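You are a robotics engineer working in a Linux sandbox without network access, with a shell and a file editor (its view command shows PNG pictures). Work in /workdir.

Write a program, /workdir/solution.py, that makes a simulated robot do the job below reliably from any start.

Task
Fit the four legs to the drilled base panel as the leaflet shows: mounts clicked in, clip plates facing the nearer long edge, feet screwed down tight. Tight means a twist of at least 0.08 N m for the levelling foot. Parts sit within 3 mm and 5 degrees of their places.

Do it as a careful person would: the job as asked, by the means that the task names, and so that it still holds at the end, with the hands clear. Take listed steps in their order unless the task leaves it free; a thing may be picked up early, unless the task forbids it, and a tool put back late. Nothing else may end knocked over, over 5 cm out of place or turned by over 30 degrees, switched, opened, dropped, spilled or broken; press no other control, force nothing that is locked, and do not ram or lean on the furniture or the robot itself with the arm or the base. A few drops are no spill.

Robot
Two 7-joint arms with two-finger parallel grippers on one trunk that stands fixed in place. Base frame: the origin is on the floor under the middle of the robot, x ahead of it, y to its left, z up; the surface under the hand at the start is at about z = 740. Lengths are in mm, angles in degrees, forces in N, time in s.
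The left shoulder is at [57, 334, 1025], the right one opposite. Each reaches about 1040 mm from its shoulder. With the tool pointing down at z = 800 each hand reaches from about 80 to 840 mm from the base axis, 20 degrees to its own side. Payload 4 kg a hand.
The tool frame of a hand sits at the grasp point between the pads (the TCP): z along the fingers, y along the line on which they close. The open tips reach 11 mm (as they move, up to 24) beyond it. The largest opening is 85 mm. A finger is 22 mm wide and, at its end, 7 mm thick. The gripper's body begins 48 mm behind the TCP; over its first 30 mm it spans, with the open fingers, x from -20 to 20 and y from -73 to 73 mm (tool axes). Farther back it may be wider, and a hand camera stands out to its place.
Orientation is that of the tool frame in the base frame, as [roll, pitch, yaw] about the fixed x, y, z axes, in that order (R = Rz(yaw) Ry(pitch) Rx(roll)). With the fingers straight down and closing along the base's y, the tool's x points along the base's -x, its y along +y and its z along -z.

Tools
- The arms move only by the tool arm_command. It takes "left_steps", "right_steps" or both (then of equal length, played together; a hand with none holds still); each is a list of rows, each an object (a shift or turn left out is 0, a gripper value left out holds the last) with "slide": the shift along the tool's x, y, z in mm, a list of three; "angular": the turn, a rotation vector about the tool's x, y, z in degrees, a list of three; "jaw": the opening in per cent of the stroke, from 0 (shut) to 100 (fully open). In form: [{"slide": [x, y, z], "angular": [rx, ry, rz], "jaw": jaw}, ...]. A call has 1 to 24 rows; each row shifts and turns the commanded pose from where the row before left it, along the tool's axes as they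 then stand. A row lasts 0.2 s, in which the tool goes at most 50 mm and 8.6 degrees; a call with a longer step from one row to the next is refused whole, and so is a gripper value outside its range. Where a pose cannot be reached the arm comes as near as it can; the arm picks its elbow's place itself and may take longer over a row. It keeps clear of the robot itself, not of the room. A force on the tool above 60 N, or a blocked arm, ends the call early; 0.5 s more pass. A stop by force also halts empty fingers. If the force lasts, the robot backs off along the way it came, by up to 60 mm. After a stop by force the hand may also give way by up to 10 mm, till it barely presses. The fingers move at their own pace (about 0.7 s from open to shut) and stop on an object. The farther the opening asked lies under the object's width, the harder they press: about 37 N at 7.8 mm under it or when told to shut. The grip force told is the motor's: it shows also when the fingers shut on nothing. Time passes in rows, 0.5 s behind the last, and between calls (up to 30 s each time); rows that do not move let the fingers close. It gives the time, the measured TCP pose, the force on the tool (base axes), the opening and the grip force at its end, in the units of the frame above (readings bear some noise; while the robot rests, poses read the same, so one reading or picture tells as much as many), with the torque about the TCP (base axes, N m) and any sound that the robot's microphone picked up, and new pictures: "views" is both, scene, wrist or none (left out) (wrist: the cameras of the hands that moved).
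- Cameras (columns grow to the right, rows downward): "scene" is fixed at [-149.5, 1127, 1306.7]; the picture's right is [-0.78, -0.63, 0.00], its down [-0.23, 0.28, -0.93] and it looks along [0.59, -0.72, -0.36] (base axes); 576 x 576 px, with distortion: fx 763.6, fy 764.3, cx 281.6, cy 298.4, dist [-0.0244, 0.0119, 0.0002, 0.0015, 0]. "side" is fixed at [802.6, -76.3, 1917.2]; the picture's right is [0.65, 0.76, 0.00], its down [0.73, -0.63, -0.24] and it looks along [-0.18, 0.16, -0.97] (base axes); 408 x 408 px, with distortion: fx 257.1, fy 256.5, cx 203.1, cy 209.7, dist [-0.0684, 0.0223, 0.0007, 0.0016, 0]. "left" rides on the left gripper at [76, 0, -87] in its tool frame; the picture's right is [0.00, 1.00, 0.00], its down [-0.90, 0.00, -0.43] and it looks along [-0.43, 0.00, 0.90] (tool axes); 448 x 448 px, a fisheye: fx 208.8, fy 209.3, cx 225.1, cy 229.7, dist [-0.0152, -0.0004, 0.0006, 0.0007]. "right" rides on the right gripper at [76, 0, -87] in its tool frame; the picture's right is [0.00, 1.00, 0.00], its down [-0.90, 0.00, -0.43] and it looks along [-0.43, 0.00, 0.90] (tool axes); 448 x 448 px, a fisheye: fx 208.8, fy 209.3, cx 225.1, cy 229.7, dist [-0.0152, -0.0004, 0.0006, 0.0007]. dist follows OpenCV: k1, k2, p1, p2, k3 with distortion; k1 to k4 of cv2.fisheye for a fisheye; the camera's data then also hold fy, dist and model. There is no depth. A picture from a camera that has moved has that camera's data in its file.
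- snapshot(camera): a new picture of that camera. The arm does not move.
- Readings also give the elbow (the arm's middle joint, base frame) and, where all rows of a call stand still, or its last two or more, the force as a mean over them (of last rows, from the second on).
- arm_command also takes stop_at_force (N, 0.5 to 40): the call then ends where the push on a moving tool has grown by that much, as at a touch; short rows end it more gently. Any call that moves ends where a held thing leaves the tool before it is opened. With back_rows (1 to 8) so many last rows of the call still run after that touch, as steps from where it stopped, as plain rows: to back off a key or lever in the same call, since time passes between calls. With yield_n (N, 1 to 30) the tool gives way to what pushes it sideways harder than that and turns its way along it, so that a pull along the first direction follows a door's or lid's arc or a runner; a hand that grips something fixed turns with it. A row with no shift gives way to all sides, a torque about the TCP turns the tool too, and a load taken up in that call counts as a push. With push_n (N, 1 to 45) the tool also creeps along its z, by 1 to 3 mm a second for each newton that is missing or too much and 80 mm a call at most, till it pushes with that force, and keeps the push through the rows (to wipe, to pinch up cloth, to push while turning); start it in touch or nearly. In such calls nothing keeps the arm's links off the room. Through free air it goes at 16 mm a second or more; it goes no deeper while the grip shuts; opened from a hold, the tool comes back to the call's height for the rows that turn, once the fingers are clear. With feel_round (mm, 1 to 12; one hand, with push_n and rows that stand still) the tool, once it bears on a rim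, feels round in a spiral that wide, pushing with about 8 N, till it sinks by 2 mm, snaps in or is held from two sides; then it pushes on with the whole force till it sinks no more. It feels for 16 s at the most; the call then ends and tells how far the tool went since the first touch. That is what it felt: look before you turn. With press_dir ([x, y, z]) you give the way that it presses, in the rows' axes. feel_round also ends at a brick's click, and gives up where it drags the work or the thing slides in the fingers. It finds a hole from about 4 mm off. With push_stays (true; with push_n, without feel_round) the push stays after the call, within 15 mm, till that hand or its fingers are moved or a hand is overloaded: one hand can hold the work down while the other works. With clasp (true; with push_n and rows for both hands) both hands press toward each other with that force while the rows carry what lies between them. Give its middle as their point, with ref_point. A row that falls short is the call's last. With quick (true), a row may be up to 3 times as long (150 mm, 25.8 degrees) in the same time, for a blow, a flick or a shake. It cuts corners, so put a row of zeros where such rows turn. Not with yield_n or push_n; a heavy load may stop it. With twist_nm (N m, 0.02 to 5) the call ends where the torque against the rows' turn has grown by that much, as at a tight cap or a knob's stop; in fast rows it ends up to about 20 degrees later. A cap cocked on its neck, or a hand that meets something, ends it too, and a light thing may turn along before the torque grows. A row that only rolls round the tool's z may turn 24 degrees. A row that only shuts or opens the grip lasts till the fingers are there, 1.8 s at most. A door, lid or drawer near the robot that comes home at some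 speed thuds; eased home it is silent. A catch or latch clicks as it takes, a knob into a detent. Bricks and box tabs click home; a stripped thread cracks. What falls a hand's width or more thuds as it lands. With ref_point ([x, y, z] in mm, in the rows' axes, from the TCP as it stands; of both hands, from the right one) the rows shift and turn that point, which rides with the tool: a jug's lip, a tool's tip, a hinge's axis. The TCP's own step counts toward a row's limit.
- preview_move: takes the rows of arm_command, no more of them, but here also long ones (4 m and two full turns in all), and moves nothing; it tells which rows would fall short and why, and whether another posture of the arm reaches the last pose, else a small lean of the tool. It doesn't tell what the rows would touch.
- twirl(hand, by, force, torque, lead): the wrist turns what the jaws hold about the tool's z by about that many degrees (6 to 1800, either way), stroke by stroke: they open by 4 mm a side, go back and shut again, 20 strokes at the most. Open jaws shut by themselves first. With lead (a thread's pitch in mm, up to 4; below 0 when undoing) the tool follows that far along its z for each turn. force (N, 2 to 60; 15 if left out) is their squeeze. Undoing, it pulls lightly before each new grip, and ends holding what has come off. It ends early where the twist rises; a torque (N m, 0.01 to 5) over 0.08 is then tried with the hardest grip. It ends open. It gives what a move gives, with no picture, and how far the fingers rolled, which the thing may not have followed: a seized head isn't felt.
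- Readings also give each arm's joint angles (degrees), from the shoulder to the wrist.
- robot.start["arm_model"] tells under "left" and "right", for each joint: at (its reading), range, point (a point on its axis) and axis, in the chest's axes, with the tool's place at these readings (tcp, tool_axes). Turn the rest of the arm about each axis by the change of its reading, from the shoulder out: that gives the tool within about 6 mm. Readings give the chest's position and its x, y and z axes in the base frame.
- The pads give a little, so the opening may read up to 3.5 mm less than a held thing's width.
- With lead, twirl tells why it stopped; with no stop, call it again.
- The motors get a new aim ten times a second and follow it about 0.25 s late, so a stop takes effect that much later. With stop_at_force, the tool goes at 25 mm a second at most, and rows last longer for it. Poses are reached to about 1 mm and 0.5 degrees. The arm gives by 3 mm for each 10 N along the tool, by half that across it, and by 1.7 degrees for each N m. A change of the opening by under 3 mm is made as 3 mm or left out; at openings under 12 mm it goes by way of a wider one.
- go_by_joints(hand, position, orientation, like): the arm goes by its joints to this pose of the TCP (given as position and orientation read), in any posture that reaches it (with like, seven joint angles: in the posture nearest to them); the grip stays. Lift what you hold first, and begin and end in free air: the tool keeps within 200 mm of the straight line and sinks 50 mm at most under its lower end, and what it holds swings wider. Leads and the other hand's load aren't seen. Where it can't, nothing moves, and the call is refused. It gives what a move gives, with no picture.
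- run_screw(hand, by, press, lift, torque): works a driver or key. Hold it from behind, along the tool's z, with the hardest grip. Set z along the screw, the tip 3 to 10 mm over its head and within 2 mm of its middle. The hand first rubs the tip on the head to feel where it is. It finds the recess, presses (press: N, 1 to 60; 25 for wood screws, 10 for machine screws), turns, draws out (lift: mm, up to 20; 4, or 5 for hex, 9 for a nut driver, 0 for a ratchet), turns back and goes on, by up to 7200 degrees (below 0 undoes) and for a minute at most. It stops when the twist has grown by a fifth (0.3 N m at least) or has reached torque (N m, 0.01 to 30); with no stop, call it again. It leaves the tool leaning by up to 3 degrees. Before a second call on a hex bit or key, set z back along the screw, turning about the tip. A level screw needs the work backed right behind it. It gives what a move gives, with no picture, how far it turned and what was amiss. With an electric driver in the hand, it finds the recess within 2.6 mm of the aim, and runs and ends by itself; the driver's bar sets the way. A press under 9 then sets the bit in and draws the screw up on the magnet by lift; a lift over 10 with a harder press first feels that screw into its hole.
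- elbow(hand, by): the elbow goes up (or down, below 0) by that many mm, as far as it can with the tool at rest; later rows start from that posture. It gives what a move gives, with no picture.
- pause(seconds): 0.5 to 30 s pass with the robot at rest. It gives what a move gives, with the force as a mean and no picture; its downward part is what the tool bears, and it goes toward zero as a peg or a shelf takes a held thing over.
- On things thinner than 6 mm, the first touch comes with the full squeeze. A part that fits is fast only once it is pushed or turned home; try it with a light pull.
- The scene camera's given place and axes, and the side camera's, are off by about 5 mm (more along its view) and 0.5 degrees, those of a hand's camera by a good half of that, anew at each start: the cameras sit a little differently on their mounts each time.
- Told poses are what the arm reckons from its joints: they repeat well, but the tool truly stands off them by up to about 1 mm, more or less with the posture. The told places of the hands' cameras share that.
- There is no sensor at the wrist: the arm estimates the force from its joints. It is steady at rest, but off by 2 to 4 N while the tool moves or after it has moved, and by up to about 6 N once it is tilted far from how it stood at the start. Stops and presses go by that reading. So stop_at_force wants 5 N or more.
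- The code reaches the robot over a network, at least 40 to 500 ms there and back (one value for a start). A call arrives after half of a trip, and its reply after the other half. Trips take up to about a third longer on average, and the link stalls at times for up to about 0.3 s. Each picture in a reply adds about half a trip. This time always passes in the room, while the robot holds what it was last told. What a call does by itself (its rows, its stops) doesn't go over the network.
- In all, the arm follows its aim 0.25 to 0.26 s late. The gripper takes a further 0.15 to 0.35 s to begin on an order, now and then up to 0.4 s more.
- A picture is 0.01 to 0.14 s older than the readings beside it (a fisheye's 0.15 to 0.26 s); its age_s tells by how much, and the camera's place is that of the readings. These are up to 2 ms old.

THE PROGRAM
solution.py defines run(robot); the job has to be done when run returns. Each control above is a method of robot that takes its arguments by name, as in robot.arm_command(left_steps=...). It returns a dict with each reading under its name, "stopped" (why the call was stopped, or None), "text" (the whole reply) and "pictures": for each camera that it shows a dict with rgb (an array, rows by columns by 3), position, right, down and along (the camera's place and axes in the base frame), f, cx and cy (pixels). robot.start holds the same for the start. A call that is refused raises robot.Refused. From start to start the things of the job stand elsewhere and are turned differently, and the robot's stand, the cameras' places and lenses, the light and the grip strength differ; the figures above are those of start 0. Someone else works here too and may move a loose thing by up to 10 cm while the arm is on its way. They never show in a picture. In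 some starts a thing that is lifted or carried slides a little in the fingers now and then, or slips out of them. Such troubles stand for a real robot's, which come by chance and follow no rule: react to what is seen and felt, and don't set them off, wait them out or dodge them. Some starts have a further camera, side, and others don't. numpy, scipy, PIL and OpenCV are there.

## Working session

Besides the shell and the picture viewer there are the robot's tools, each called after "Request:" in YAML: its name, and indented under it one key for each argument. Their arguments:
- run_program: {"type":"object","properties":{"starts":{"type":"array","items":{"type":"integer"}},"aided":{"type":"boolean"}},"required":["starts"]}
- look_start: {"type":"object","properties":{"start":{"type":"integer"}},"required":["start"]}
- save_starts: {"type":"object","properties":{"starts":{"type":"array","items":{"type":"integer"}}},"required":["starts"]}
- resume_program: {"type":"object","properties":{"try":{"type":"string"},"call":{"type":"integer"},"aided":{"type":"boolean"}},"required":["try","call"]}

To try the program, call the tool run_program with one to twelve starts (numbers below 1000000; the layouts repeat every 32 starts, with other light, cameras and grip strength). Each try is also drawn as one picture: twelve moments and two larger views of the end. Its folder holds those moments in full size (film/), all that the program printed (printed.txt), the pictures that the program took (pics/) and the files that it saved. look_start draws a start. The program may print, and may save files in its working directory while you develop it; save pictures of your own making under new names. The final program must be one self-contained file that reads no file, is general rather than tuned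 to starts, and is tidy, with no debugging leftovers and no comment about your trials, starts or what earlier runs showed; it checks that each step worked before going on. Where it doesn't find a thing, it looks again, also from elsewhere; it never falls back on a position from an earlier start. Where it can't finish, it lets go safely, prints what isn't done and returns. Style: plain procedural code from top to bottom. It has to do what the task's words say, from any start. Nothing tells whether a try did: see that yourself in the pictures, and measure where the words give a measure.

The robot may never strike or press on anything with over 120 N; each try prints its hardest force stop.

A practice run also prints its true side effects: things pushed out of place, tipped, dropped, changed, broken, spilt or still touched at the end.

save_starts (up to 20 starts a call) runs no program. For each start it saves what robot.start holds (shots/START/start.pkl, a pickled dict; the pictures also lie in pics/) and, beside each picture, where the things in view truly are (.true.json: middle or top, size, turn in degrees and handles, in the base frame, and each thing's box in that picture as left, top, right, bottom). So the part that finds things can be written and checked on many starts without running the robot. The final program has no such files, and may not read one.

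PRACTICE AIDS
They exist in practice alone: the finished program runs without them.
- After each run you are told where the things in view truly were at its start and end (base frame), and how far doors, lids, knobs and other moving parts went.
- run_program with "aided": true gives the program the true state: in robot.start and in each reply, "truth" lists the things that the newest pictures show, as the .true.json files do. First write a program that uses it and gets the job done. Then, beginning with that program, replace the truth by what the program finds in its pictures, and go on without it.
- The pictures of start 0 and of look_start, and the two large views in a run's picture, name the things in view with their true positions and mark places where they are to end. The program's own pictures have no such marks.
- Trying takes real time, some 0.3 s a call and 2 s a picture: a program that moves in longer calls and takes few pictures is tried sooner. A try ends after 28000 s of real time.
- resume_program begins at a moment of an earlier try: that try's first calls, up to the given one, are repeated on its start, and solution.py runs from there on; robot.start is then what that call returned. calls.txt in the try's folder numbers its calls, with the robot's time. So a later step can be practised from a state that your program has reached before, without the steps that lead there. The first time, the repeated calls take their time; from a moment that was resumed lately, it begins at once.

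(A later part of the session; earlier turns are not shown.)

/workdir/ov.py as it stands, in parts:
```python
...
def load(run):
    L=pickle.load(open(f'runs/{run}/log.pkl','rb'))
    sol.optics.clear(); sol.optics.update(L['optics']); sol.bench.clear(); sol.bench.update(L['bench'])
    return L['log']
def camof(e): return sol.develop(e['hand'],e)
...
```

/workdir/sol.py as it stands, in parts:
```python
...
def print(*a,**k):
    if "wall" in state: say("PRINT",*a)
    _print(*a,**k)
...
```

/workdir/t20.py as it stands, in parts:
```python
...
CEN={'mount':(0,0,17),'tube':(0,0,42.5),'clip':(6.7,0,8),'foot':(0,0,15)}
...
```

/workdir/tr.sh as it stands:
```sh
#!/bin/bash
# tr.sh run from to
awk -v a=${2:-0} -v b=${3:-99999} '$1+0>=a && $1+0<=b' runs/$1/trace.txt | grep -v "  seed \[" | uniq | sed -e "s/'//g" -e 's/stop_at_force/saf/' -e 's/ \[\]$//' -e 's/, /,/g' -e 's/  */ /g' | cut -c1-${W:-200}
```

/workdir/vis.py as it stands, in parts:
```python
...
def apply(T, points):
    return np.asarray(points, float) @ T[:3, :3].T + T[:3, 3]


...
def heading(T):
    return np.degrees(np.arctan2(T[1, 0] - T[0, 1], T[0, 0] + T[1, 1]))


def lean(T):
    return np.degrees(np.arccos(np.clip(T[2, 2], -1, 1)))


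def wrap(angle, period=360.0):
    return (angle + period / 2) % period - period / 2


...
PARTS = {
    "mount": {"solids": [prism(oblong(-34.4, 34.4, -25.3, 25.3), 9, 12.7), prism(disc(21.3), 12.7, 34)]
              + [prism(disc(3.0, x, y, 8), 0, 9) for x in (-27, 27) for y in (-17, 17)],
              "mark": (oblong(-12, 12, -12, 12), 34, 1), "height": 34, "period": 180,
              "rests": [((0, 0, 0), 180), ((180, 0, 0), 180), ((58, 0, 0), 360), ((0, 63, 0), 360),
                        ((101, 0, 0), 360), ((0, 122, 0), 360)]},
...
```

Request:
run_program:
  starts: [10,11,19,12,0,1,17,29]
  aided: true

```text
start 10: the program ran to its end; ended at 835 s after 356 calls; force stops 0; side effects: none; picture: runs/012_start10/film.png
truly, at the start (base frame, mm): leg tube middle [750.0, 340.0, 782.0], turned 3.0 degrees; kickboard clip middle [489.0, 456.0, 748.0], turned -101.0 degrees; leg tube middle [458.0, -485.0, 782.0], turned -30.0 degrees; kickboard clip middle [473.0, -400.0, 748.0], turned 144.0 degrees; leg tube middle [571.0, 502.0, 782.0], turned 41.0 degrees; kickboard clip middle [680.0, 450.0, 748.0], turned -90.0 degrees; leg tube middle [643.0, -289.0, 782.0], turned -94.0 degrees; kickboard clip middle [455.0, -239.0, 748.0], turned 81.0 degrees; leg mount middle [516.0, 333.0, 757.0], turned -29.0 degrees; levelling foot middle [650.0, 328.0, 755.0], turned -133.0 degrees; leg mount middle [556.0, -267.0, 757.0], turned -174.0 degrees; levelling foot middle [708.0, -443.0, 755.0], turned -97.0 degrees; leg mount middle [824.0, 314.0, 757.0], turned -79.0 degrees; levelling foot middle [774.0, 493.0, 755.0], turned 67.0 degrees; leg mount middle [586.0, -455.0, 757.0], turned -126.0 degrees; levelling foot middle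 [857.0, -378.0, 755.0], turned -73.0 degrees
truly, at the end (base frame, mm): leg tube middle [694.0, 180.0, 804.0], turned -90.0 degrees; kickboard clip middle [701.0, 180.0, 789.0], turned 90.0 degrees; leg tube middle [694.0, -130.0, 804.0], turned 90.0 degrees; kickboard clip middle [700.0, -130.0, 789.0], turned 90.0 degrees; leg tube middle [517.0, 180.0, 804.0], turned -91.0 degrees; kickboard clip middle [512.0, 179.0, 789.0], turned -87.0 degrees; leg tube middle [517.0, -130.0, 804.0], turned 1.0 degrees; kickboard clip middle [511.0, -130.0, 789.0], turned -90.0 degrees; leg mount middle [693.0, 180.0, 764.0], turned -90.0 degrees; levelling foot middle [650.0, 328.0, 755.0], turned -133.0 degrees; leg mount middle [518.0, -130.0, 764.0], turned -90.0 degrees; levelling foot middle [708.0, -443.0, 755.0], turned -97.0 degrees; leg mount middle [517.0, 180.0, 764.0], turned 90.0 degrees; levelling foot middle [774.0, 493.0, 755.0], turned 67.0 degrees; leg mount middle [694.0, -130.0, 764.0], turned -90.0 degrees; levelling foot middle [857.0, -378.0, 755.0], turned -73.0 degrees
near right leg, mount: the fingers did not close on the mount
near right leg, mount: things are not where they were
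near left leg, clip: the clip cannot be gripped in its seat
near left leg, clip: the clip cannot be gripped in its seat
near left leg, clip: the clip cannot be gripped in its seat
near left leg, clip: the clip cannot be gripped in its seat
near left leg, clip: the clip cannot be gripped in its seat
near left leg, clip: the clip cannot be gripped in its seat
near left leg, clip: the clip cannot be gripped in its seat
near left leg, clip: the clip cannot be gripped in its seat
near left leg, clip: the clip cannot be gripped in its seat
near left leg, clip: the clip cannot be gripped in its seat
near left leg, clip: the clip cannot be gripped in its seat
Not done: clip of the near left leg, foot of the near left leg, foot of the far left leg, foot of the near right leg, foot of the far right leg

start 11: the program ran to its end; ended at 3156 s after 784 calls; force stops 0; side effects: none; picture: runs/012_start11/film.png
truly, at the start (base frame, mm): leg tube middle [643.0, 383.0, 782.0], turned -158.0 degrees; kickboard clip middle [453.0, 385.0, 748.0], turned -95.0 degrees; leg tube middle [743.0, -346.0, 782.0], turned 69.0 degrees; kickboard clip middle [456.0, -379.0, 748.0], turned -80.0 degrees; leg tube middle [683.0, 297.0, 782.0], turned -29.0 degrees; kickboard clip middle [470.0, 283.0, 748.0], turned -84.0 degrees; leg tube middle [686.0, -290.0, 782.0], turned 99.0 degrees; kickboard clip middle [543.0, -385.0, 748.0], turned 105.0 degrees; leg mount middle [475.0, 517.0, 757.0], turned -161.0 degrees; levelling foot middle [882.0, 307.0, 755.0], turned 178.0 degrees; leg mount middle [462.0, -260.0, 757.0], turned -75.0 degrees; levelling foot middle [659.0, -364.0, 755.0], turned 133.0 degrees; leg mount middle [762.0, 340.0, 757.0], turned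 103.0 degrees; levelling foot middle [560.0, 397.0, 755.0], turned -3.0 degrees; leg mount middle [567.0, -284.0, 757.0], turned -81.0 degrees; levelling foot middle [860.0, -294.0, 755.0], turned 169.0 degrees
truly, at the end (base frame, mm): leg tube middle [694.0, 180.0, 804.0], turned -180.0 degrees; kickboard clip middle [701.0, 180.0, 789.0], turned 90.0 degrees; leg tube middle [694.0, -129.0, 804.0], turned -180.0 degrees; kickboard clip middle [511.0, -130.0, 789.0], turned -90.0 degrees; leg tube middle [518.0, 180.0, 804.0], turned -90.0 degrees; kickboard clip middle [570.0, 47.0, 764.0], turned -121.0 degrees; leg tube middle [517.0, -130.0, 804.0], turned -90.0 degrees; kickboard clip middle [701.0, -129.0, 789.0], turned 90.0 degrees; leg mount middle [693.0, 180.0, 764.0], turned -90.0 degrees; levelling foot middle [882.0, 307.0, 755.0], turned 178.0 degrees; leg mount middle [518.0, -130.0, 764.0], turned 90.0 degrees; levelling foot middle [659.0, -364.0, 755.0], turned 133.0 degrees; leg mount middle [517.0, 180.0, 764.0], turned -90.0 degrees; levelling foot middle [560.0, 397.0, 755.0], turned -3.0 degrees; leg mount middle [694.0, -130.0, 764.0], turned -90.0 degrees; levelling foot middle [860.0, -294.0, 755.0], turned 169.0 degrees
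near left leg, clip: things are not where they were
near left leg, clip: no clip was found that can be gripped
near left leg, clip: no clip was found that can be gripped
near left leg, clip: no clip was found that can be gripped
near left leg, clip: the clip cannot be gripped in its seat
near left leg, clip: the clip cannot be gripped in its seat
near left leg, clip: no clip was found that can be gripped
near left leg, clip: no clip was found that can be gripped
near left leg, clip: no clip was found that can be gripped
near left leg, clip: no clip was found that can be gripped
near left leg, clip: no clip was found that can be gripped
near left leg, clip: no clip was found that can be gripped
Not done: clip of the near left leg, foot of the near left leg, foot of the far left leg, foot of the near right leg, foot of the far right leg

start 19: the program ran to its end; ended at 1315 s after 392 calls; force stops 0; side effects: none; picture: runs/012_start19/film.png
truly, at the start (base frame, mm): leg tube middle [700.0, 355.0, 782.0], turned -46.0 degrees; kickboard clip middle [519.0, 539.0, 748.0], turned -41.0 degrees; leg tube middle [628.0, -430.0, 782.0], turned 112.0 degrees; kickboard clip middle [523.0, -388.0, 748.0], turned -145.0 degrees; leg tube middle [764.0, 366.0, 782.0], turned -107.0 degrees; kickboard clip middle [653.0, 470.0, 748.0], turned -121.0 degrees; leg tube middle [722.0, -316.0, 782.0], turned 16.0 degrees; kickboard clip middle [644.0, -330.0, 748.0], turned 88.0 degrees; leg mount middle [519.0, 366.0, 757.0], turned 42.0 degrees; levelling foot middle [606.0, 592.0, 755.0], turned -71.0 degrees; leg mount middle [493.0, -215.0, 757.0], turned 114.0 degrees; levelling foot middle [845.0, -169.0, 755.0], turned -85.0 degrees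; leg mount middle [627.0, 344.0, 757.0], turned -92.0 degrees; levelling foot middle [791.0, 490.0, 755.0], turned 166.0 degrees; leg mount middle [590.0, -191.0, 757.0], turned 169.0 degrees; levelling foot middle [729.0, -197.0, 755.0], turned -158.0 degrees
truly, at the end (base frame, mm): leg tube middle [568.0, 231.0, 804.0], turned 178.0 degrees; kickboard clip middle [562.0, 230.0, 789.0], turned -89.0 degrees; leg tube middle [566.0, -79.0, 804.0], turned -92.0 degrees; kickboard clip middle [559.0, -79.0, 789.0], turned -91.0 degrees; leg tube middle [744.0, 229.0, 804.0], turned -92.0 degrees; kickboard clip middle [751.0, 229.0, 789.0], turned 90.0 degrees; leg tube middle [742.0, -81.0, 804.0], turned -2.0 degrees; kickboard clip middle [748.0, -80.0, 789.0], turned 91.0 degrees; leg mount middle [744.0, 229.0, 764.0], turned 90.0 degrees; levelling foot middle [568.0, 231.0, 845.0], turned -80.0 degrees; leg mount middle [742.0, -81.0, 764.0], turned 90.0 degrees; levelling foot middle [742.0, -81.0, 845.0], turned 134.0 degrees; leg mount middle [568.0, 231.0, 764.0], turned 90.0 degrees; levelling foot middle [744.0, 229.0, 845.0], turned -93.0 degrees; leg mount middle [566.0, -79.0, 764.0], turned -90.0 degrees; levelling foot middle [566.0, -79.0, 845.0], turned -130.0 degrees
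near left leg, foot: the part slipped out of the fingers
All four legs are fitted.

start 12: the program ran to its end; ended at 3349 s after 885 calls; force stops 0; side effects: none; picture: runs/012_start12/film.png
truly, at the start (base frame, mm): leg tube middle [575.0, 395.0, 782.0], turned 94.0 degrees; kickboard clip middle [461.0, 403.0, 748.0], turned -115.0 degrees; leg tube middle [578.0, -361.0, 782.0], turned -154.0 degrees; kickboard clip middle [469.0, -376.0, 748.0], turned 76.0 degrees; leg tube middle [624.0, 300.0, 782.0], turned -56.0 degrees; kickboard clip middle [701.0, 387.0, 748.0], turned -60.0 degrees; leg tube middle [690.0, -451.0, 782.0], turned 12.0 degrees; kickboard clip middle [621.0, -262.0, 748.0], turned 34.0 degrees; leg mount middle [516.0, 311.0, 757.0], turned -15.0 degrees; levelling foot middle [511.0, 498.0, 755.0], turned -9.0 degrees; leg mount middle [513.0, -282.0, 757.0], turned -95.0 degrees; levelling foot middle [868.0, -262.0, 755.0], turned -92.0 degrees; leg mount middle [807.0, 380.0, 757.0], turned 97.0 degrees; levelling foot middle [703.0, 518.0, 755.0], turned 150.0 degrees; leg mount middle [826.0, -417.0, 757.0], turned -136.0 degrees; levelling foot middle [763.0, -287.0, 755.0], turned -96.0 degrees
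truly, at the end (base frame, mm): leg tube middle [517.0, 180.0, 804.0], turned 2.0 degrees; kickboard clip middle [701.0, 180.0, 789.0], turned 90.0 degrees; leg tube middle [694.0, -130.0, 804.0], turned -90.0 degrees; kickboard clip middle [699.0, -130.0, 789.0], turned 90.0 degrees; leg tube middle [694.0, 180.0, 804.0], turned -90.0 degrees; kickboard clip middle [624.0, 140.0, 764.0], turned 99.0 degrees; leg tube middle [517.0, -130.0, 804.0], turned 90.0 degrees; kickboard clip middle [511.0, -130.0, 789.0], turned -90.0 degrees; leg mount middle [693.0, 180.0, 764.0], turned 90.0 degrees; levelling foot middle [511.0, 498.0, 755.0], turned -9.0 degrees; leg mount middle [693.0, -130.0, 764.0], turned -90.0 degrees; levelling foot middle [868.0, -262.0, 755.0], turned -92.0 degrees; leg mount middle [517.0, 180.0, 764.0], turned -90.0 degrees; levelling foot middle [703.0, 518.0, 755.0], turned 150.0 degrees; leg mount middle [517.0, -130.0, 764.0], turned 90.0 degrees; levelling foot middle [763.0, -287.0, 755.0], turned -96.0 degrees
far left leg, clip: the part slipped out of the fingers
far left leg, clip: the part slipped out of the fingers
near left leg, clip: no clip was found that can be gripped
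near left leg, clip: no clip was found that can be gripped
near left leg, clip: things are not where they were
near left leg, clip: no clip was found that can be gripped
near left leg, clip: no clip was found that can be gripped
near left leg, clip: no clip was found that can be gripped
near left leg, clip: no clip was found that can be gripped
near left leg, clip: no clip was found that can be gripped
near left leg, clip: no clip was found that can be gripped
near left leg, clip: no clip was found that can be gripped
near left leg, clip: no clip was found that can be gripped
near left leg, clip: things are not where they were
Not done: clip of the near left leg, foot of the near left leg, foot of the far left leg, foot of the near right leg, foot of the far right leg

start 0: the program ran to its end; ended at 742 s after 339 calls; force stops 0; side effects: none; picture: runs/012_start0/film.png
truly, at the start (base frame, mm): leg tube middle [746.0, 508.0, 782.0], turned -77.0 degrees; kickboard clip middle [472.0, 449.0, 748.0], turned -113.0 degrees; leg tube middle [789.0, -480.0, 782.0], turned -68.0 degrees; kickboard clip middle [484.0, -354.0, 748.0], turned -98.0 degrees; leg tube middle [703.0, 283.0, 782.0], turned -8.0 degrees; kickboard clip middle [624.0, 424.0, 748.0], turned 88.0 degrees; leg tube middle [697.0, -253.0, 782.0], turned -13.0 degrees; kickboard clip middle [581.0, -355.0, 748.0], turned 111.0 degrees; leg mount middle [465.0, 292.0, 757.0], turned -177.0 degrees; levelling foot middle [716.0, 403.0, 755.0], turned 165.0 degrees; leg mount middle [482.0, -257.0, 757.0], turned -60.0 degrees; levelling foot middle [556.0, -448.0, 755.0], turned -114.0 degrees; leg mount middle [577.0, 311.0, 757.0], turned -119.0 degrees; levelling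 foot middle [866.0, 255.0, 755.0], turned -106.0 degrees; leg mount middle [592.0, -258.0, 757.0], turned 81.0 degrees; levelling foot middle [672.0, -357.0, 755.0], turned -117.0 degrees
truly, at the end (base frame, mm): leg tube middle [693.0, 180.0, 804.0], turned 179.0 degrees; kickboard clip middle [699.0, 180.0, 789.0], turned 89.0 degrees; leg tube middle [694.0, -130.0, 804.0], turned 0.0 degrees; kickboard clip middle [512.0, -130.0, 789.0], turned -90.0 degrees; leg tube middle [517.0, 180.0, 804.0], turned -89.0 degrees; kickboard clip middle [629.0, 140.0, 764.0], turned 113.0 degrees; leg tube middle [517.0, -130.0, 804.0], turned 91.0 degrees; kickboard clip middle [700.0, -129.0, 789.0], turned 90.0 degrees; leg mount middle [693.0, 180.0, 764.0], turned -90.0 degrees; levelling foot middle [716.0, 403.0, 755.0], turned 165.0 degrees; leg mount middle [517.0, -130.0, 764.0], turned -90.0 degrees; levelling foot middle [556.0, -448.0, 755.0], turned -114.0 degrees; leg mount middle [517.0, 180.0, 764.0], turned -90.0 degrees; levelling foot middle [866.0, 255.0, 755.0], turned -106.0 degrees; leg mount middle [693.0, -130.0, 764.0], turned 90.0 degrees; levelling foot middle [672.0, -357.0, 755.0], turned -117.0 degrees
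far left leg, clip: the part slipped out of the fingers
near left leg, clip: no clip was found that can be gripped
near left leg, clip: the clip cannot be gripped in its seat
near left leg, clip: the clip cannot be gripped in its seat
near left leg, clip: the clip cannot be gripped in its seat
near left leg, clip: the clip cannot be gripped in its seat
near left leg, clip: the clip cannot be gripped in its seat
near left leg, clip: the clip cannot be gripped in its seat
near left leg, clip: the clip cannot be gripped in its seat
near left leg, clip: the clip cannot be gripped in its seat
near left leg, clip: the clip cannot be gripped in its seat
near left leg, clip: the clip cannot be gripped in its seat
near left leg, clip: the clip cannot be gripped in its seat
Not done: clip of the near left leg, foot of the near left leg, foot of the far left leg, foot of the near right leg, foot of the far right leg

start 1: the program ran to its end; ended at 612 s after 282 calls; force stops 0; side effects: none; picture: runs/012_start1/film.png
truly, at the start (base frame, mm): leg tube middle [587.0, 579.0, 782.0], turned 141.0 degrees; kickboard clip middle [476.0, 541.0, 748.0], turned -165.0 degrees; leg tube middle [719.0, -244.0, 782.0], turned 178.0 degrees; kickboard clip middle [575.0, -389.0, 748.0], turned -77.0 degrees; leg tube middle [774.0, 447.0, 782.0], turned -169.0 degrees; kickboard clip middle [651.0, 510.0, 748.0], turned 73.0 degrees; leg tube middle [463.0, -433.0, 782.0], turned -118.0 degrees; kickboard clip middle [610.0, -301.0, 748.0], turned -73.0 degrees; leg mount middle [466.0, 368.0, 757.0], turned -64.0 degrees; levelling foot middle [678.0, 399.0, 755.0], turned 91.0 degrees; leg mount middle [483.0, -209.0, 757.0], turned -123.0 degrees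; levelling foot middle [691.0, -423.0, 755.0], turned 34.0 degrees; leg mount middle [579.0, 382.0, 757.0], turned -157.0 degrees; levelling foot middle [858.0, 513.0, 755.0], turned -85.0 degrees; leg mount middle [643.0, -197.0, 757.0], turned -44.0 degrees; levelling foot middle [858.0, -254.0, 755.0], turned 120.0 degrees
truly, at the end (base frame, mm): leg tube middle [517.0, 230.0, 804.0], turned -2.0 degrees; kickboard clip middle [476.0, 541.0, 748.0], turned -165.0 degrees; leg tube middle [694.0, -80.0, 804.0], turned -90.0 degrees; kickboard clip middle [575.0, -389.0, 748.0], turned -77.0 degrees; leg tube middle [693.0, 230.0, 804.0], turned 90.0 degrees; kickboard clip middle [651.0, 510.0, 748.0], turned 73.0 degrees; leg tube middle [517.0, -80.0, 804.0], turned 1.0 degrees; kickboard clip middle [700.0, -80.0, 789.0], turned 89.0 degrees; leg mount middle [517.0, 230.0, 764.0], turned 90.0 degrees; levelling foot middle [678.0, 399.0, 755.0], turned 91.0 degrees; leg mount middle [693.0, -80.0, 764.0], turned -90.0 degrees; levelling foot middle [691.0, -423.0, 755.0], turned 34.0 degrees; leg mount middle [693.0, 230.0, 764.0], turned -90.0 degrees; levelling foot middle [858.0, 513.0, 755.0], turned -85.0 degrees; leg mount middle [517.0, -80.0, 764.0], turned 90.0 degrees; levelling foot middle [858.0, -254.0, 755.0], turned 120.0 degrees
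near right leg, mount: things are not where they were
far right leg, clip: the clip cannot be gripped in its seat
far right leg, clip: the clip cannot be gripped in its seat
far right leg, clip: the clip cannot be gripped in its seat
far right leg, clip: the clip cannot be gripped in its seat
far right leg, clip: the clip cannot be gripped in its seat
far right leg, clip: the clip cannot be gripped in its seat
far right leg, clip: the clip cannot be gripped in its seat
far right leg, clip: the clip cannot be gripped in its seat
far right leg, clip: the clip cannot be gripped in its seat
far right leg, clip: the clip cannot be gripped in its seat
far right leg, clip: the clip cannot be gripped in its seat
Not done: clip of the far right leg, clip of the near right leg, clip of the far left leg, clip of the near left leg, foot of the near left leg, foot of the far left leg, foot of the near right leg, foot of the far right leg

start 17: the program ran to its end; ended at 626 s after 293 calls; force stops 0; side effects: none; picture: runs/012_start17/film.png
truly, at the start (base frame, mm): leg tube middle [686.0, 321.0, 782.0], turned -65.0 degrees; kickboard clip middle [475.0, 520.0, 748.0], turned -118.0 degrees; leg tube middle [557.0, -218.0, 782.0], turned -180.0 degrees; kickboard clip middle [497.0, -356.0, 748.0], turned -180.0 degrees; leg tube middle [747.0, 463.0, 782.0], turned 29.0 degrees; kickboard clip middle [649.0, 500.0, 748.0], turned -14.0 degrees; leg tube middle [847.0, -136.0, 782.0], turned 160.0 degrees; kickboard clip middle [578.0, -284.0, 748.0], turned 89.0 degrees; leg mount middle [460.0, 346.0, 757.0], turned -68.0 degrees; levelling foot middle [672.0, 420.0, 755.0], turned 96.0 degrees; leg mount middle [459.0, -224.0, 757.0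], turned 109.0 degrees; levelling foot middle [765.0, -403.0, 755.0], turned -76.0 degrees; leg mount middle [578.0, 386.0, 757.0], turned -96.0 degrees; levelling foot middle [821.0, 548.0, 755.0], turned -46.0 degrees; leg mount middle [575.0, -379.0, 757.0], turned -175.0 degrees; levelling foot middle [786.0, -237.0, 755.0], turned -161.0 degrees
truly, at the end (base frame, mm): leg tube middle [517.0, 230.0, 804.0], turned 180.0 degrees; kickboard clip middle [446.0, 473.0, 748.0], turned -116.0 degrees; leg tube middle [517.0, -81.0, 804.0], turned -90.0 degrees; kickboard clip middle [510.0, -80.0, 789.0], turned -90.0 degrees; leg tube middle [693.0, 230.0, 804.0], turned -90.0 degrees; kickboard clip middle [700.0, 230.0, 789.0], turned 90.0 degrees; leg tube middle [694.0, -80.0, 804.0], turned 180.0 degrees; kickboard clip middle [700.0, -80.0, 789.0], turned 90.0 degrees; leg mount middle [693.0, 230.0, 764.0], turned 90.0 degrees; levelling foot middle [672.0, 420.0, 755.0], turned 96.0 degrees; leg mount middle [693.0, -80.0, 764.0], turned 90.0 degrees; levelling foot middle [765.0, -403.0, 755.0], turned -76.0 degrees; leg mount middle [517.0, 230.0, 764.0], turned -90.0 degrees; levelling foot middle [821.0, 548.0, 755.0], turned -46.0 degrees; leg mount middle [517.0, -80.0, 764.0], turned -90.0 degrees; levelling foot middle [786.0, -237.0, 755.0], turned -161.0 degrees
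near left leg, clip: the fingers met something on the way to the clip
near left leg, clip: the clip cannot be gripped in its seat
near left leg, clip: the clip cannot be gripped in its seat
near left leg, clip: the clip cannot be gripped in its seat
near left leg, clip: the clip cannot be gripped in its seat
near left leg, clip: the clip cannot be gripped in its seat
near left leg, clip: the clip cannot be gripped in its seat
near left leg, clip: the clip cannot be gripped in its seat
near left leg, clip: the clip cannot be gripped in its seat
near left leg, clip: the clip cannot be gripped in its seat
near left leg, clip: the clip cannot be gripped in its seat
near left leg, clip: the clip cannot be gripped in its seat
Not done: clip of the near left leg, foot of the near left leg, foot of the far left leg, foot of the near right leg, foot of the far right leg

start 29: the program ran to its end; ended at 3153 s after 996 calls; force stops 0; side effects: none; picture: runs/012_start29/film.png
truly, at the start (base frame, mm): leg tube middle [634.0, 323.0, 782.0], turned 179.0 degrees; kickboard clip middle [482.0, 439.0, 748.0], turned 178.0 degrees; leg tube middle [557.0, -488.0, 782.0], turned 88.0 degrees; kickboard clip middle [482.0, -414.0, 748.0], turned -103.0 degrees; leg tube middle [723.0, 366.0, 782.0], turned 36.0 degrees; kickboard clip middle [631.0, 436.0, 748.0], turned 68.0 degrees; leg tube middle [663.0, -396.0, 782.0], turned -112.0 degrees; kickboard clip middle [479.0, -309.0, 748.0], turned 68.0 degrees; leg mount middle [466.0, 311.0, 757.0], turned -83.0 degrees; levelling foot middle [859.0, 329.0, 755.0], turned 108.0 degrees; leg mount middle [569.0, -267.0, 757.0], turned -28.0 degrees; levelling foot middle [861.0, -297.0, 755.0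], turned 157.0 degrees; leg mount middle [547.0, 321.0, 757.0], turned -90.0 degrees; levelling foot middle [845.0, 435.0, 755.0], turned 78.0 degrees; leg mount middle [740.0, -240.0, 757.0], turned -8.0 degrees; levelling foot middle [737.0, -436.0, 755.0], turned -94.0 degrees
truly, at the end (base frame, mm): leg tube middle [536.0, 15.0, 798.0], turned -169.0 degrees; kickboard clip middle [482.0, 439.0, 748.0], turned 178.0 degrees; leg tube middle [576.0, 8.0, 798.0], turned 178.0 degrees; kickboard clip middle [482.0, -414.0, 748.0], turned -103.0 degrees; leg tube middle [517.0, 180.0, 804.0], turned -2.0 degrees; kickboard clip middle [631.0, 436.0, 748.0], turned 68.0 degrees; leg tube middle [663.0, -396.0, 782.0], turned -112.0 degrees; kickboard clip middle [479.0, -309.0, 748.0], turned 68.0 degrees; leg mount middle [517.0, 180.0, 764.0], turned 90.0 degrees; levelling foot middle [859.0, 329.0, 755.0], turned 108.0 degrees; leg mount middle [692.0, -131.0, 764.0], turned -90.0 degrees; levelling foot middle [861.0, -297.0, 755.0], turned 157.0 degrees; leg mount middle [693.0, 179.0, 764.0], turned 90.0 degrees; levelling foot middle [845.0, 435.0, 755.0], turned 78.0 degrees; leg mount middle [516.0, -130.0, 764.0], turned 90.0 degrees; levelling foot middle [737.0, -436.0, 755.0], turned -94.0 degrees
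near right leg, mount: things are not where they were
near right leg, mount: the right arm did not get to its place (out of reach)
near right leg, mount: the right arm did not get to its place (out of reach)
far left leg, mount: things are not where they were
near left leg, tube: no tube was found that can be gripped
far left leg, tube: things are not where they were
far left leg, tube: things are not where they were
far left leg, tube: the right arm did not get to its place (out of reach)
far left leg, tube: the right arm did not get to its place (out of reach)
far left leg, tube: things are not where they were
far left leg, tube: the right arm did not get to its place (out of reach)
far left leg, tube: the right arm did not get to its place (out of reach)
far left leg, tube: the right arm did not get to its place (out of reach)
far left leg, tube: the right arm did not get to its place (out of reach)
far left leg, tube: the right arm did not get to its place (out of reach)
far left leg, tube: the right arm did not get to its place (out of reach)
far left leg, tube: the right arm did not get to its place (out of reach)
Not done: tube of the far left leg, tube of the near right leg, tube of the far right leg, clip of the far right leg, clip of the near right leg, clip of the far left leg, clip of the near left leg, foot of the near left leg, foot of the far left leg, foot of the near right leg, foot of the far right leg
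```

```bash
cd /workdir; for s in 10 11 19 12 0 1 17 29; do echo "== $s: $(grep -E ' plate ' runs/012_start$s/trace.txt | awk '{printf "%s%.1f/%.2f ", ($3=="after"?"F":""), $(NF-1), $NF}' | cut -c1-260)"; done; for s in 10 11 19 12 0 1 17 29; do echo "== $s"; grep -E ' (seen) ' runs/012_start$s/trace.txt | cut -c8- | sed -e 's/seen //' -e 's/, /,/g' | uniq | head -12 | tr '\n' ';' | cut -c1-640; echo; done
```

```text
== 10: 0.5/0.70 0.0/0.66 1.0/0.98 2.5/0.81 2.5/0.86 3.0/0.79 3.0/0.78 2.5/0.83 2.5/0.87 2.0/0.75 2.0/0.80 2.5/0.79 2.5/0.90 2.0/0.85 
== 11: -0.5/0.80 -0.5/0.86 -0.5/0.69 20.0/0.11 22.0/0.09 25.5/0.09 22.5/0.12 20.0/0.12 25.0/0.09 22.5/0.10 21.0/0.10 22.0/0.11 20.5/0.11 22.5/0.10 
== 19: -1.5/1.23 -1.0/0.77 -2.0/0.81 0.5/0.91 F-0.5/0.69 F0.0/0.68 F-5.5/0.49 F-1.0/1.01 F-0.5/0.67 
== 12: -2.0/0.74 -0.5/0.66 -40.0/0.04 40.0/0.04 0.0/0.93 19.0/0.07 -40.0/0.06 22.5/0.09 21.0/0.12 40.0/0.07 21.5/0.11 40.0/0.07 40.0/0.05 -40.0/0.06 40.0/0.11 40.0/0.07 
== 0: 0.0/1.02 0.0/0.76 -23.5/0.09 -0.5/0.67 19.0/0.15 17.0/0.17 17.5/0.18 20.0/0.14 17.5/0.19 25.5/0.13 17.0/0.17 16.5/0.13 18.0/0.16 20.0/0.14 20.0/0.15 
== 1: -1.5/0.88 -1.0/0.93 -1.0/1.02 -1.0/0.92 -1.0/0.88 -1.0/0.93 -3.5/0.80 -1.0/0.87 -1.0/0.87 -1.5/0.80 -1.5/0.86 
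== 17: -0.5/0.76 -0.5/0.75 -1.5/0.92 19.0/0.17 18.0/0.16 19.5/0.15 20.0/0.15 -22.5/0.17 18.0/0.15 -21.5/0.12 20.0/0.17 16.0/0.12 18.0/0.20 13.5/0.16 
== 29: 
== 10
mount [1.0,-0.6,-0.5] y0.3 t[-0.4,0.2] 0.98;mount [3.6,3.2,-7.0] y-0.1 t[0.1,-0.3] 0.11;mount [3.4,2.5,-9.4] y0.1 t[-0.0,-0.1] 0.11;mount [-0.5,-0.1,-0.5] y-0.1 t[0.5,0.0] 0.99;mount [-0.0,-1.0,0.5] y-0.1 t[-0.2,0.3] 1.0;mount [-0.3,0.6,0.7] y0.0 t[0.0,0.0] 0.99;tube [0.0,0.0,-0.7] y-0.0 t[0.2,-0.0] 0.99;tube [0.3,-0.2,-0.4] y0.0 t[-0.4,-0.1] 0.99;tube [-0.1,0.3,-2.2] y0.1 t[0.3,0.2] 1.0;tube [1.1,0.1,0.1] y-0.1 t[-0.1,-0.3] 0.99;

== 11
mount [0.2,-1.5,1.1] y0.1 t[0.1,0.2] 1.0;mount [-0.2,0.3,1.0] y-0.1 t[-0.1,-0.2] 1.0;mount [-0.3,-0.6,0.7] y0.1 t[0.1,-0.0] 0.98;mount [0.0,0.6,-0.0] y-0.1 t[-0.0,-0.6] 0.96;tube [0.2,-0.1,-1.8] y0.0 t[0.2,-0.0] 1.0;tube [-0.0,-0.2,-1.6] y-0.0 t[-0.3,-0.0] 1.0;tube [-0.0,-0.0,-1.4] y0.0 t[0.1,0.3] 1.0;tube [0.2,0.1,-1.7] y0.0 t[-0.4,0.1] 1.0;

== 19
mount [0.6,-1.2,2.1] y0.2 t[-0.3,0.1] 0.97;mount [-0.1,0.5,1.8] y0.3 t[0.2,-0.2] 0.96;mount [0.1,-1.6,2.1] y0.3 t[-0.3,0.0] 1.0;mount [-0.2,0.5,1.1] y0.3 t[0.1,0.6] 0.97;tube [-0.1,-0.1,-0.7] y0.0 t[0.2,0.1] 1.0;tube [0.3,0.2,-0.6] y0.1 t[-0.2,-0.1] 1.0;tube [-0.1,-0.4,-0.3] y-0.0 t[0.2,0.0] 1.0;tube [0.6,0.0,-0.5] y-0.0 t[-0.2,-0.1] 1.0;foot [-1.3,0.0,-12.5] y-0.2 t[0.0,0.0] 0.14;foot [0.6,1.0,-0.2] y-0.3 t[0.5,-0.1] 0.86;foot [0.6,-0.5,0.5] y0.1 t[-0.7,-0.2] 0.85;foot [0.1,0.2,-0.1] y0.2 t[0.3,-0.1] 0.85;

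== 12
mount [0.2,0.1,-0.2] y0.1 t[-0.7,0.5] 0.99;mount [-0.5,-0.2,-0.0] y-0.1 t[0.5,-0.1] 0.96;mount [-0.1,-1.3,1.5] y0.2 t[-0.1,-0.0] 0.95;mount [-0.8,-0.1,-0.1] y-0.3 t[0.2,0.3] 1.0;tube [0.2,0.2,-0.6] y0.1 t[0.2,-0.1] 1.0;tube [0.3,0.1,0.2] y-0.0 t[-0.4,-0.2] 1.0;tube [-0.1,-0.0,-1.6] y0.0 t[0.1,0.2] 1.0;tube [-0.3,-0.0,-1.4] y-0.0 t[-0.4,-0.2] 0.95;

== 0
mount [0.6,-1.1,0.8] y-0.1 t[-0.2,0.7] 0.98;mount [-0.7,-0.1,1.3] y0.1 t[-0.2,0.2] 0.97;mount [-0.0,-0.6,0.5] y0.0 t[0.0,-0.1] 1.0;mount [0.1,0.4,-0.6] y0.0 t[-0.1,-0.0] 0.96;tube [0.3,0.1,-2.1] y-0.1 t[0.4,0.1] 1.0;tube [-0.5,0.1,-2.7] y0.0 t[-0.4,-0.2] 0.98;tube [-0.3,-0.5,-1.6] y-0.0 t[-0.4,-0.2] 1.0;tube [-0.5,0.5,-0.3] y-0.0 t[0.2,0.2] 0.99;tube [0.1,-0.4,-1.0] y0.0 t[-0.1,0.1] 1.0;

== 1
mount [0.5,-0.5,0.9] y-0.0 t[-0.0,-0.0] 0.98;mount [-2.8,2.3,-8.4] y0.1 t[0.0,-0.1] 0.1;mount [-0.0,0.4,1.0] y-0.4 t[-0.2,-0.3] 0.96;mount [0.5,0.5,-0.2] y0.0 t[-0.4,-0.1] 1.0;mount [0.1,0.4,0.4] y0.1 t[-0.1,-0.5] 0.97;tube [-0.3,-0.2,-1.3] y-0.0 t[0.2,0.1] 1.0;tube [0.4,0.2,-1.3] y0.0 t[-0.1,-0.3] 0.98;tube [-0.1,-0.0,-0.6] y-0.0 t[-0.0,0.2] 1.0;tube [-0.3,0.2,-0.9] y-0.0 t[-0.1,-0.1] 0.93;tube [0.3,0.2,0.1] y-0.0 t[-0.2,-0.1] 0.98;

== 17
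mount [0.7,-1.5,1.0] y0.1 t[-0.2,0.7] 1.0;mount [0.2,1.0,0.4] y0.0 t[-0.2,-0.4] 0.98;mount [0.3,-0.6,1.2] y0.2 t[0.1,-0.1] 0.98;mount [0.0,1.1,1.1] y0.1 t[0.4,-0.4] 0.98;tube [-0.5,0.3,0.6] y-0.0 t[0.2,0.1] 1.0;tube [0.5,-0.3,-1.1] y0.0 t[-0.2,-0.1] 1.0;tube [0.2,-0.1,-1.6] y-0.1 t[0.3,0.1] 0.99;tube [-0.1,-0.2,-1.4] y-0.0 t[-0.3,0.1] 1.0;

== 29
mount [-0.2,-0.4,0.3] y-0.0 t[0.0,-0.1] 0.99;mount [5.3,-2.9,8.3] y-0.2 t[-0.2,0.0] 0.08;mount [5.2,-3.6,3.3] y0.8 t[-0.2,0.0] 0.08;mount [0.1,-0.0,0.5] y-0.3 t[-0.2,-0.4] 0.99;mount [2.6,-2.6,-9.0] y0.3 t[-0.1,0.2] 0.09;mount [1.4,-0.1,0.9] y-0.2 t[-0.8,0.3] 0.99;mount [0.2,-0.5,-1.0] y0.1 t[0.2,0.2] 0.98;tube [-0.0,0.0,0.0] y-0.0 t[0.0,0.0] 0.0;tube [0.2,0.3,-1.1] y0.0 t[0.1,-0.2] 0.91;tube [0.0,0.0,0.0] y-0.0 t[0.0,0.0] 0.0;
```

```bash
cd /workdir && grep -n "step clip" runs/012_start1/trace.txt | head -3; W=190 ./tr.sh 012_start1 520 580 | head -40
```

```text
187: 539.5 step clip far right 0
206: 586.5 step clip far right 1
210: 589.6 step clip far right 2
 522.1 r {saf: 12} [693.0,-80.5,836.1] [-179.9,0.0,74.9] F [-0.1,-0.9,-0.7] gap 54.4 q4 39.4 q7 45.8
 524.8 r {saf: 15} [693.0,-80.3,836.5] [-179.9,0.0,74.9] F [-0.1,-0.7,-0.4] gap 33.7 q4 39.4 q7 45.8
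 527.0 r {push_n: 8} [693.0,-80.3,836.5] [-179.9,0.0,74.9] F [-1.1,-1.9,7.0] gap 33.7 q4 39.4 q7 45.7
 527.0 at [-0.2,0.2,4.6] y-0.0 t[-0.1,-0.1]
 529.6 r {push_n: 8} [693.2,-80.3,836.5] [-179.8,0.0,75.0] F [-3.1,-1.9,9.4] gap 33.7 q4 39.1 q7 45.9
 529.6 at [-0.2,0.2,4.6] y0.1 t[0.0,-0.1]
 534.6 step tube far right 2
 539.5 #50 check
 539.5 seen tube [0.3,0.2,0.1] y-0.0 t[-0.2,-0.1] 0.98
 539.5 step clip far right 0
 539.5 plan direct 16.3 right clip [615.7,-299.0,739.9] y-163.0 t[-0.0,-0.0] w 42.5 pitch 0 open 62.5 pick [ 616. -299. 764. -331. 0. -0. 0.] goal [ 693. -80. 805. -168. 0. 0. 0.] lean 0
 545.2 #51 pick clip [615.7,-299.0,739.9] y-163.0 t[-0.0,-0.0] -> [615.6,-298.6,739.9] y-163.2 t[-0.0,-0.0] 0.82
 553.0 r {saf: 12} [615.4,-298.9,763.7] [-179.9,-0.4,-151.0] F [0.9,-1.2,2.4] gap 62.4 q4 82.3 q7 -140.4
 554.9 carry 23 rows z [37,37,37,37,52,53,53,57]
 562.3 #52 aim
 562.3 hold clip [-0.4,0.1,-24.9] y167.8 t[-0.2,-0.4] -> [0.3,0.4,-24.8] y167.4 t[-0.9,-0.9] 0.88 alt 0.88
 562.3 seat clip [ 0.08 -0.47 5.51] 0.9374840335946935
 566.0 r {saf: 8} [694.4,-80.6,874.4] [-178.9,-1.0,12.9] F [-0.7,0.5,1.4] gap 41.1 q4 38.3 q7 -15.8
 568.2 r {push_n: 8} [694.0,-81.5,860.2] [-178.9,-0.9,12.9] F [-1.3,-1.5,1.0] gap 41.1 q4 39.9 q7 -16.1
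 568.2 at [0.6,-0.9,79.5] y0.2 t[0.1,-0.1]
 573.5 r {push_n: 8} [693.9,-81.1,818.2] [-178.9,-0.9,12.9] F [0.4,-0.1,1.7] gap 41.1 q4 43.2 q7 -16.7
 573.5 at [0.5,-0.5,37.5] y0.2 t[0.1,-0.1]
 576.1 r {push_n: 10} [694.0,-80.3,807.8] [-178.8,-1.1,13.0] F [-3.9,-0.9,10.8] gap 41.1 q4 44.1 q7 -16.8
 576.1 at [0.7,0.4,27.1] y0.3 t[-0.1,-0.3]
 578.7 r {push_n: 14} [693.9,-80.2,807.8] [-178.8,-1.2,13.0] F [-5.9,-1.6,14.9] gap 41.1 q4 44.3 q7 -16.8
 578.7 at [0.6,0.5,27.1] y0.3 t[-0.2,-0.3]
```

```bash
cd /workdir && for s in 10 11 19 12 0 1 17 29; do echo "== $s"; grep -E ' hold ' runs/012_start$s/trace.txt | python -c "
import sys,re
import numpy as np
o=[]
for l in sys.stdin:
    k=l.split()[2]; v=[float(x) for x in re.findall(r'-?\d+\.\d+',l)]
    a,b=np.array(v[1:7]),np.array(v[7:13]); d=b-a; d[3]=(d[3]+180)%360-180
    o.append(f'{k[0]} {np.abs(d[:3]).max():.1f} y{d[3]:.1f} q{v[13]:.2f}/{v[14]:.2f}'+(' SLID' if 'SLID' in l else ''))
print('; '.join(o[:19]))"; done
```

```text
== 10
m 0.8 y-0.1 q0.98/0.98; m 0.3 y-0.1 q0.87/0.87; m 1.1 y-0.1 q0.96/0.96; m 0.1 y-0.2 q0.91/0.91; t 0.6 y-3.4 q0.74/0.73; t 0.4 y-2.4 q0.76/0.78; t 0.6 y-0.8 q0.87/0.85; t 0.6 y1.3 q0.93/0.95; c 0.9 y-0.2 q0.94/0.95; c 0.8 y0.7 q0.72/0.72; c 0.5 y0.4 q0.93/0.93; c 0.9 y-0.8 q0.91/0.91
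== 11
m 1.0 y-0.4 q1.00/1.00; m 0.4 y-0.1 q0.96/0.96; m 0.6 y0.1 q0.92/0.92; m 0.4 y-0.1 q0.91/0.93; t 0.7 y0.5 q0.91/0.96; t 1.3 y-0.6 q0.82/0.98; t 0.4 y-1.9 q0.93/0.94; t 3.3 y1.7 q0.81/0.90 SLID; c 1.1 y1.1 q0.95/0.96; c 0.1 y-0.5 q0.93/0.93; c 0.2 y0.0 q0.89/0.89; c 0.2 y9.8 q0.91/0.93
== 19
m 0.8 y-0.1 q0.99/0.99; m 0.8 y-0.1 q0.83/0.86; m 1.1 y0.3 q0.97/0.98; m 0.6 y-0.1 q0.94/0.75; t 0.5 y-0.1 q0.82/0.84; t 0.2 y-0.8 q0.84/0.84; t 0.6 y-0.8 q0.83/0.81; t 0.8 y-0.8 q0.82/0.85; c 0.8 y0.4 q0.94/0.97; c 0.3 y-0.2 q0.78/0.82; c 0.3 y-0.5 q0.95/0.98; c 0.4 y-0.1 q0.95/0.97; f 0.8 y-0.7 q1.00/1.00; f 0.7 y-1.2 q0.96/0.97; f 0.7 y0.4 q0.98/0.99; f 0.4 y-0.9 q1.00/1.00; f 0.2 y1.1 q0.99/0.99; f 0.3 y0.6 q0.98/0.99
== 12
m 0.4 y-0.4 q0.98/0.98; m 0.5 y-0.2 q0.96/0.96; m 1.3 y-0.4 q0.95/0.95; m 1.8 y0.2 q0.86/0.90; t 0.9 y-0.9 q0.64/0.65; t 0.4 y-2.6 q0.86/0.91; t 0.7 y-0.4 q0.77/0.79; t 0.3 y0.9 q0.94/0.96; c 0.7 y-0.1 q0.93/0.97; c 0.6 y0.2 q0.83/0.86; c 0.1 y0.5 q0.81/0.81
== 0
m 0.8 y0.0 q1.00/1.00; m 0.7 y0.0 q0.95/0.96; m 2.0 y0.3 q0.53/0.96 SLID; m 0.5 y0.0 q0.99/0.99; t 0.7 y-1.6 q0.88/0.90; t 0.5 y-2.5 q0.87/0.98 SLID; t 0.8 y-1.2 q0.87/0.87; t 3.2 y-0.4 q0.79/0.95 SLID; c 0.4 y0.1 q0.90/0.94; c 0.6 y-0.7 q0.96/0.96; c 0.3 y-0.4 q0.89/0.89
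== 1
m 0.8 y-0.3 q0.98/0.98; m 0.6 y0.2 q0.94/0.95; m 0.8 y0.2 q0.98/0.98; m 0.4 y-0.3 q0.90/0.92; t 0.6 y-2.7 q0.69/0.73; t 1.3 y0.5 q0.81/0.90 SLID; t 0.2 y-1.2 q0.83/0.80; t 0.2 y4.6 q0.88/0.89; c 0.7 y-0.4 q0.88/0.88
== 17
m 1.6 y0.4 q1.00/1.00; m 1.9 y-0.3 q0.94/0.94; m 1.3 y0.2 q0.86/0.99 SLID; m 0.8 y-0.1 q1.00/1.00; t 0.3 y0.0 q0.83/0.88; t 0.7 y0.9 q0.84/0.91; t 0.5 y-1.9 q0.91/0.88; t 0.2 y-0.1 q0.96/0.94; t 0.5 y0.2 q0.93/0.96; c 0.3 y-0.8 q0.92/0.94; c 0.3 y0.9 q0.98/0.99; c 0.6 y1.0 q0.96/0.98
== 29
m 1.0 y0.2 q0.96/0.96; m 1.3 y0.6 q0.68/0.85 SLID; m 1.1 y0.0 q0.85/0.86; m 1.1 y-5.4 q0.68/0.87 SLID; m 0.5 y0.0 q1.00/1.00; m 0.9 y0.0 q1.00/1.00; t 2.0 y0.9 q0.71/0.75; t 0.3 y-0.1 q1.00/1.00; t 0.8 y1.4 q0.84/0.84; t 1.0 y5.9 q0.88/0.89; t 0.7 y3.3 q0.71/0.72
```

```bash
cd /workdir && W=170 ./tr.sh 012_start1 470 521 | head -40; grep -h SLID runs/012_start*/trace.txt | sed -e 's/, /,/g' | cut -c1-170
```

```text
 471.2 #47 pick tube [719.5,-243.8,739.8] y87.1 t[-0.0,-0.0] -> [719.0,-244.2,739.8] y87.2 t[-0.1,-0.0] 0.91
 476.9 r {saf: 12} [719.0,-243.6,815.4] [-180.0,-0.2,-17.7] F [0.3,-1.4,2.1] gap 54.4 q4 48.7 q7 -24.9
 478.8 carry 14 rows z [88,88,88,88,88,101,104]
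 483.3 #48 aim
 483.3 hold tube [0.7,0.5,-76.7] y-75.2 t[-0.3,-0.4] -> [0.9,0.7,-76.7] y-70.6 t[-0.2,-0.2] 0.88 alt 0.89
 483.3 seat tube [ 0.42 0.49 -8.92] 0.9641944777397549
 486.4 r {saf: 8} [693.6,-80.2,861.1] [-179.8,-0.3,71.0] F [-0.4,0.4,1.1] gap 33.7 q4 37.5 q7 42.9
 488.6 r {push_n: 8} [693.1,-79.5,853.7] [-179.8,-0.4,71.1] F [-2.0,-0.1,7.5] gap 33.7 q4 38.1 q7 42.8
 488.6 at [-0.1,0.1,21.1] y-179.6 t[-0.1,-0.1]
 492.4 r {push_n: 8} [693.3,-79.5,841.8] [-179.8,-0.4,72.6] F [-0.3,-1.2,3.6] gap 33.7 q4 39.1 q7 44.2
 492.4 at [0.2,0.1,9.2] y-178.1 t[-0.1,-0.2]
 495.0 r {push_n: 8} [693.4,-79.5,841.7] [-179.8,-0.4,72.4] F [-1.8,-1.8,7.5] gap 33.7 q4 39.2 q7 44.1
 495.0 at [0.3,0.1,9.1] y-178.3 t[-0.1,-0.2]
 497.5 r {push_n: 10} [693.4,-79.5,841.5] [-179.8,-0.5,72.3] F [-2.7,-2.3,10.2] gap 33.7 q4 39.2 q7 44.0
 497.5 at [0.3,0.3,8.9] y-178.4 t[-0.1,-0.2]
 500.1 r {push_n: 14} [693.4,-79.5,841.3] [-179.8,-0.5,72.3] F [-3.9,-2.8,13.9] gap 33.7 q4 39.2 q7 43.9
 500.1 at [0.3,0.3,8.7] y-178.4 t[-0.1,-0.2]
 502.7 r {push_n: 20} [693.3,-79.5,840.6] [-179.9,-0.6,72.1] F [-5.0,-2.6,19.5] gap 33.7 q4 39.5 q7 43.8
 502.7 at [0.4,0.4,8.0] y-178.6 t[-0.2,-0.3]
 508.1 step tube far right 1
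 512.7 #49 check
 512.7 seen tube [-0.3,0.2,-0.9] y-0.0 t[-0.1,-0.1] 0.93
 201.2 hold mount [0.5,0.2,-37.7] y-90.2 t[-0.2,-0.4] -> [-1.5,0.5,-38.7] y-89.9 t[-2.5,-0.3] 0.53 alt 0.96 SLID [0.7,0.2,-45.4] y-90.1 t[0.6,0.2]
 324.8 hold tube [0.3,-0.0,-75.7] y-105.1 t[0.1,0.0] -> [0.8,0.4,-75.7] y-107.6 t[-0.4,-0.1] 0.87 alt 0.98 SLID [-0.9,0.5,-71.4] y-107.4 t[-1.7,-0.1]
 431.4 hold tube [6.2,0.1,-75.0] y-150.1 t[-5.0,-0.1] -> [3.0,-1.8,-75.1] y-150.5 t[-2.6,1.4] 0.79 alt 0.95 SLID [7.9,0.7,-77.2] y-150.4 t[-4.4,-0.2]
 404.4 hold tube [5.5,-0.2,-75.3] y-90.1 t[-4.8,0.1] -> [4.2,-0.3,-75.4] y-89.6 t[-4.2,0.5] 0.81 alt 0.9 SLID [5.6,-0.3,-78.2] y-89.1 t[-3.3,0.3]
 450.3 hold tube [0.1,-0.0,-75.8] y179.7 t[0.0,0.0] -> [-3.2,0.9,-75.6] y-178.6 t[2.1,-0.5] 0.81 alt 0.9 SLID [1.4,0.2,-77.6] y179.0 t[0.2,-0.1]
 207.8 hold mount [-0.0,0.1,-37.7] y-0.1 t[-0.0,-0.2] -> [-0.7,0.2,-39.0] y0.1 t[0.1,-0.0] 0.86 alt 0.99 SLID [1.4,0.3,-42.9] y0.2 t[0.6,-0.3]
 547.8 hold mount [-1.0,-0.0,-37.7] y89.8 t[0.3,0.1] -> [-2.3,0.0,-37.3] y90.4 t[0.8,0.2] 0.68 alt 0.85 SLID [-4.4,-1.6,-34.0] y89.4 t[1.9,3.0]
 578.9 hold mount [-5.5,-1.8,-33.5] y89.4 t[3.0,3.4] -> [-4.7,-0.7,-33.9] y84.0 t[2.9,3.8] 0.68 alt 0.87 SLID [1.1,-0.2,-39.0] y90.8 t[-0.2,1.1]
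```

```bash
cd /workdir && cat t20.py | head -12; cat > t33.py <<'E'
from ov import *
from t20 import CEN
NM={'leg mount':'mount','leg tube':'tube','kickboard clip':'clip','levelling foot':'foot'}
out=[]
for s in (10,11,19,12,0,1,17,29):
    L=load(f'012_start{s}'); o=[]
    for i,e in enumerate(L):
        if e['tag'] in('aim','stage') and e['truth']:
            k,hold=e['info'][:2]; T=e['tool']@hold; c=apply(T,CEN[k])
            tr=[t for t in e['truth'] if NM.get(t['name'])==k]
            if not tr: continue
            t=min(tr,key=lambda t:np.linalg.norm(c-t['centre'])); d=e['tool'][:3,:3].T@(t['centre']-c)
            dy=wrap(t['yaw']-heading(T)-(90 if k=='clip' else 0),PARTS[k]['period']) if k!='foot' else 0
            cam=camof(e); cam.pop('truth'); out.append(dict(s=s,i=i,cam=cam,kind=k,hold=hold,true=np.array(t['centre']),tilt=t['tilt'],yaw=t['yaw'],things=e['things'],tag=e['tag'],d=d))
            if np.abs(d).max()>1.6 or abs(dy)>2 or abs(t['tilt']-lean(T))>2: o.append(f"#{i}{k[0]} {d.round(1).tolist()} y{dy:.0f} t{t['tilt']}/{lean(T):.0f}")
            else: o.append('.')
    print(s,' '.join(o).replace(', ',','))
pickle.dump(out,open('holds.pkl','wb'))
E
OMP_NUM_THREADS=1 python t33.py
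```

```text
from ov import *
NM={'mount':'leg mount','tube':'leg tube','clip':'kickboard clip','foot':'levelling foot'}
CEN={'mount':(0,0,17),'tube':(0,0,42.5),'clip':(6.7,0,8),'foot':(0,0,15)}
def truth_near(e,kind,T):
    c=apply(T,CEN[kind]); ts=[t for t in e['truth'] if t['name']==NM[kind]]
    t=min(ts,key=lambda t:np.linalg.norm(np.array(t['centre'])-c)); return t,c
if __name__=='__main__':
  for s in sys.argv[1:]:
    L=load(s)
    print(s,{h:(sol.optics[h]['mounting'].round(2).tolist(),sol.optics[h]['panel'].round(1).tolist()) for h in SIDE})
    for k,e in enumerate(L):
        if e['tag']=='aim':
10 . . . . . . . . . . . .
11 . . . . . . . . . . . .
19 . . . . . . . . . . #49c [-1.0,0.1,1.6] y-1 t0/0 #52c [-0.3,-0.3,1.8] y-0 t0/0 . . . . . .
12 . . . . . . . . . . .
0 . . #25m [0.4,-0.2,6.9] y1 t0/0 . . . . . . . .
1 . . . . . . . . .
17 . . #25m [-0.7,0.4,3.9] y0 t0/0 . . #34t [0.2,0.4,-0.7] y2 t1/0 #37t [-1.1,-0.2,0.6] y-3 t0/0 #40t [-0.4,0.1,-0.1] y-21 t0/0 . . . .
29 . #73m [-0.1,0.3,-1.8] y0 t0/0 #74m [-2.2,0.5,1.7] y1 t3/0 #75m [-3.7,0.6,2.7] y1 t4/0 . . #147t [-0.7,-0.2,-0.7] y6 t0/0 . . #275t [0.1,-0.8,-2.3] y8 t1/0 #359t [0.7,-0.2,-0.7] y2 t0/0
```

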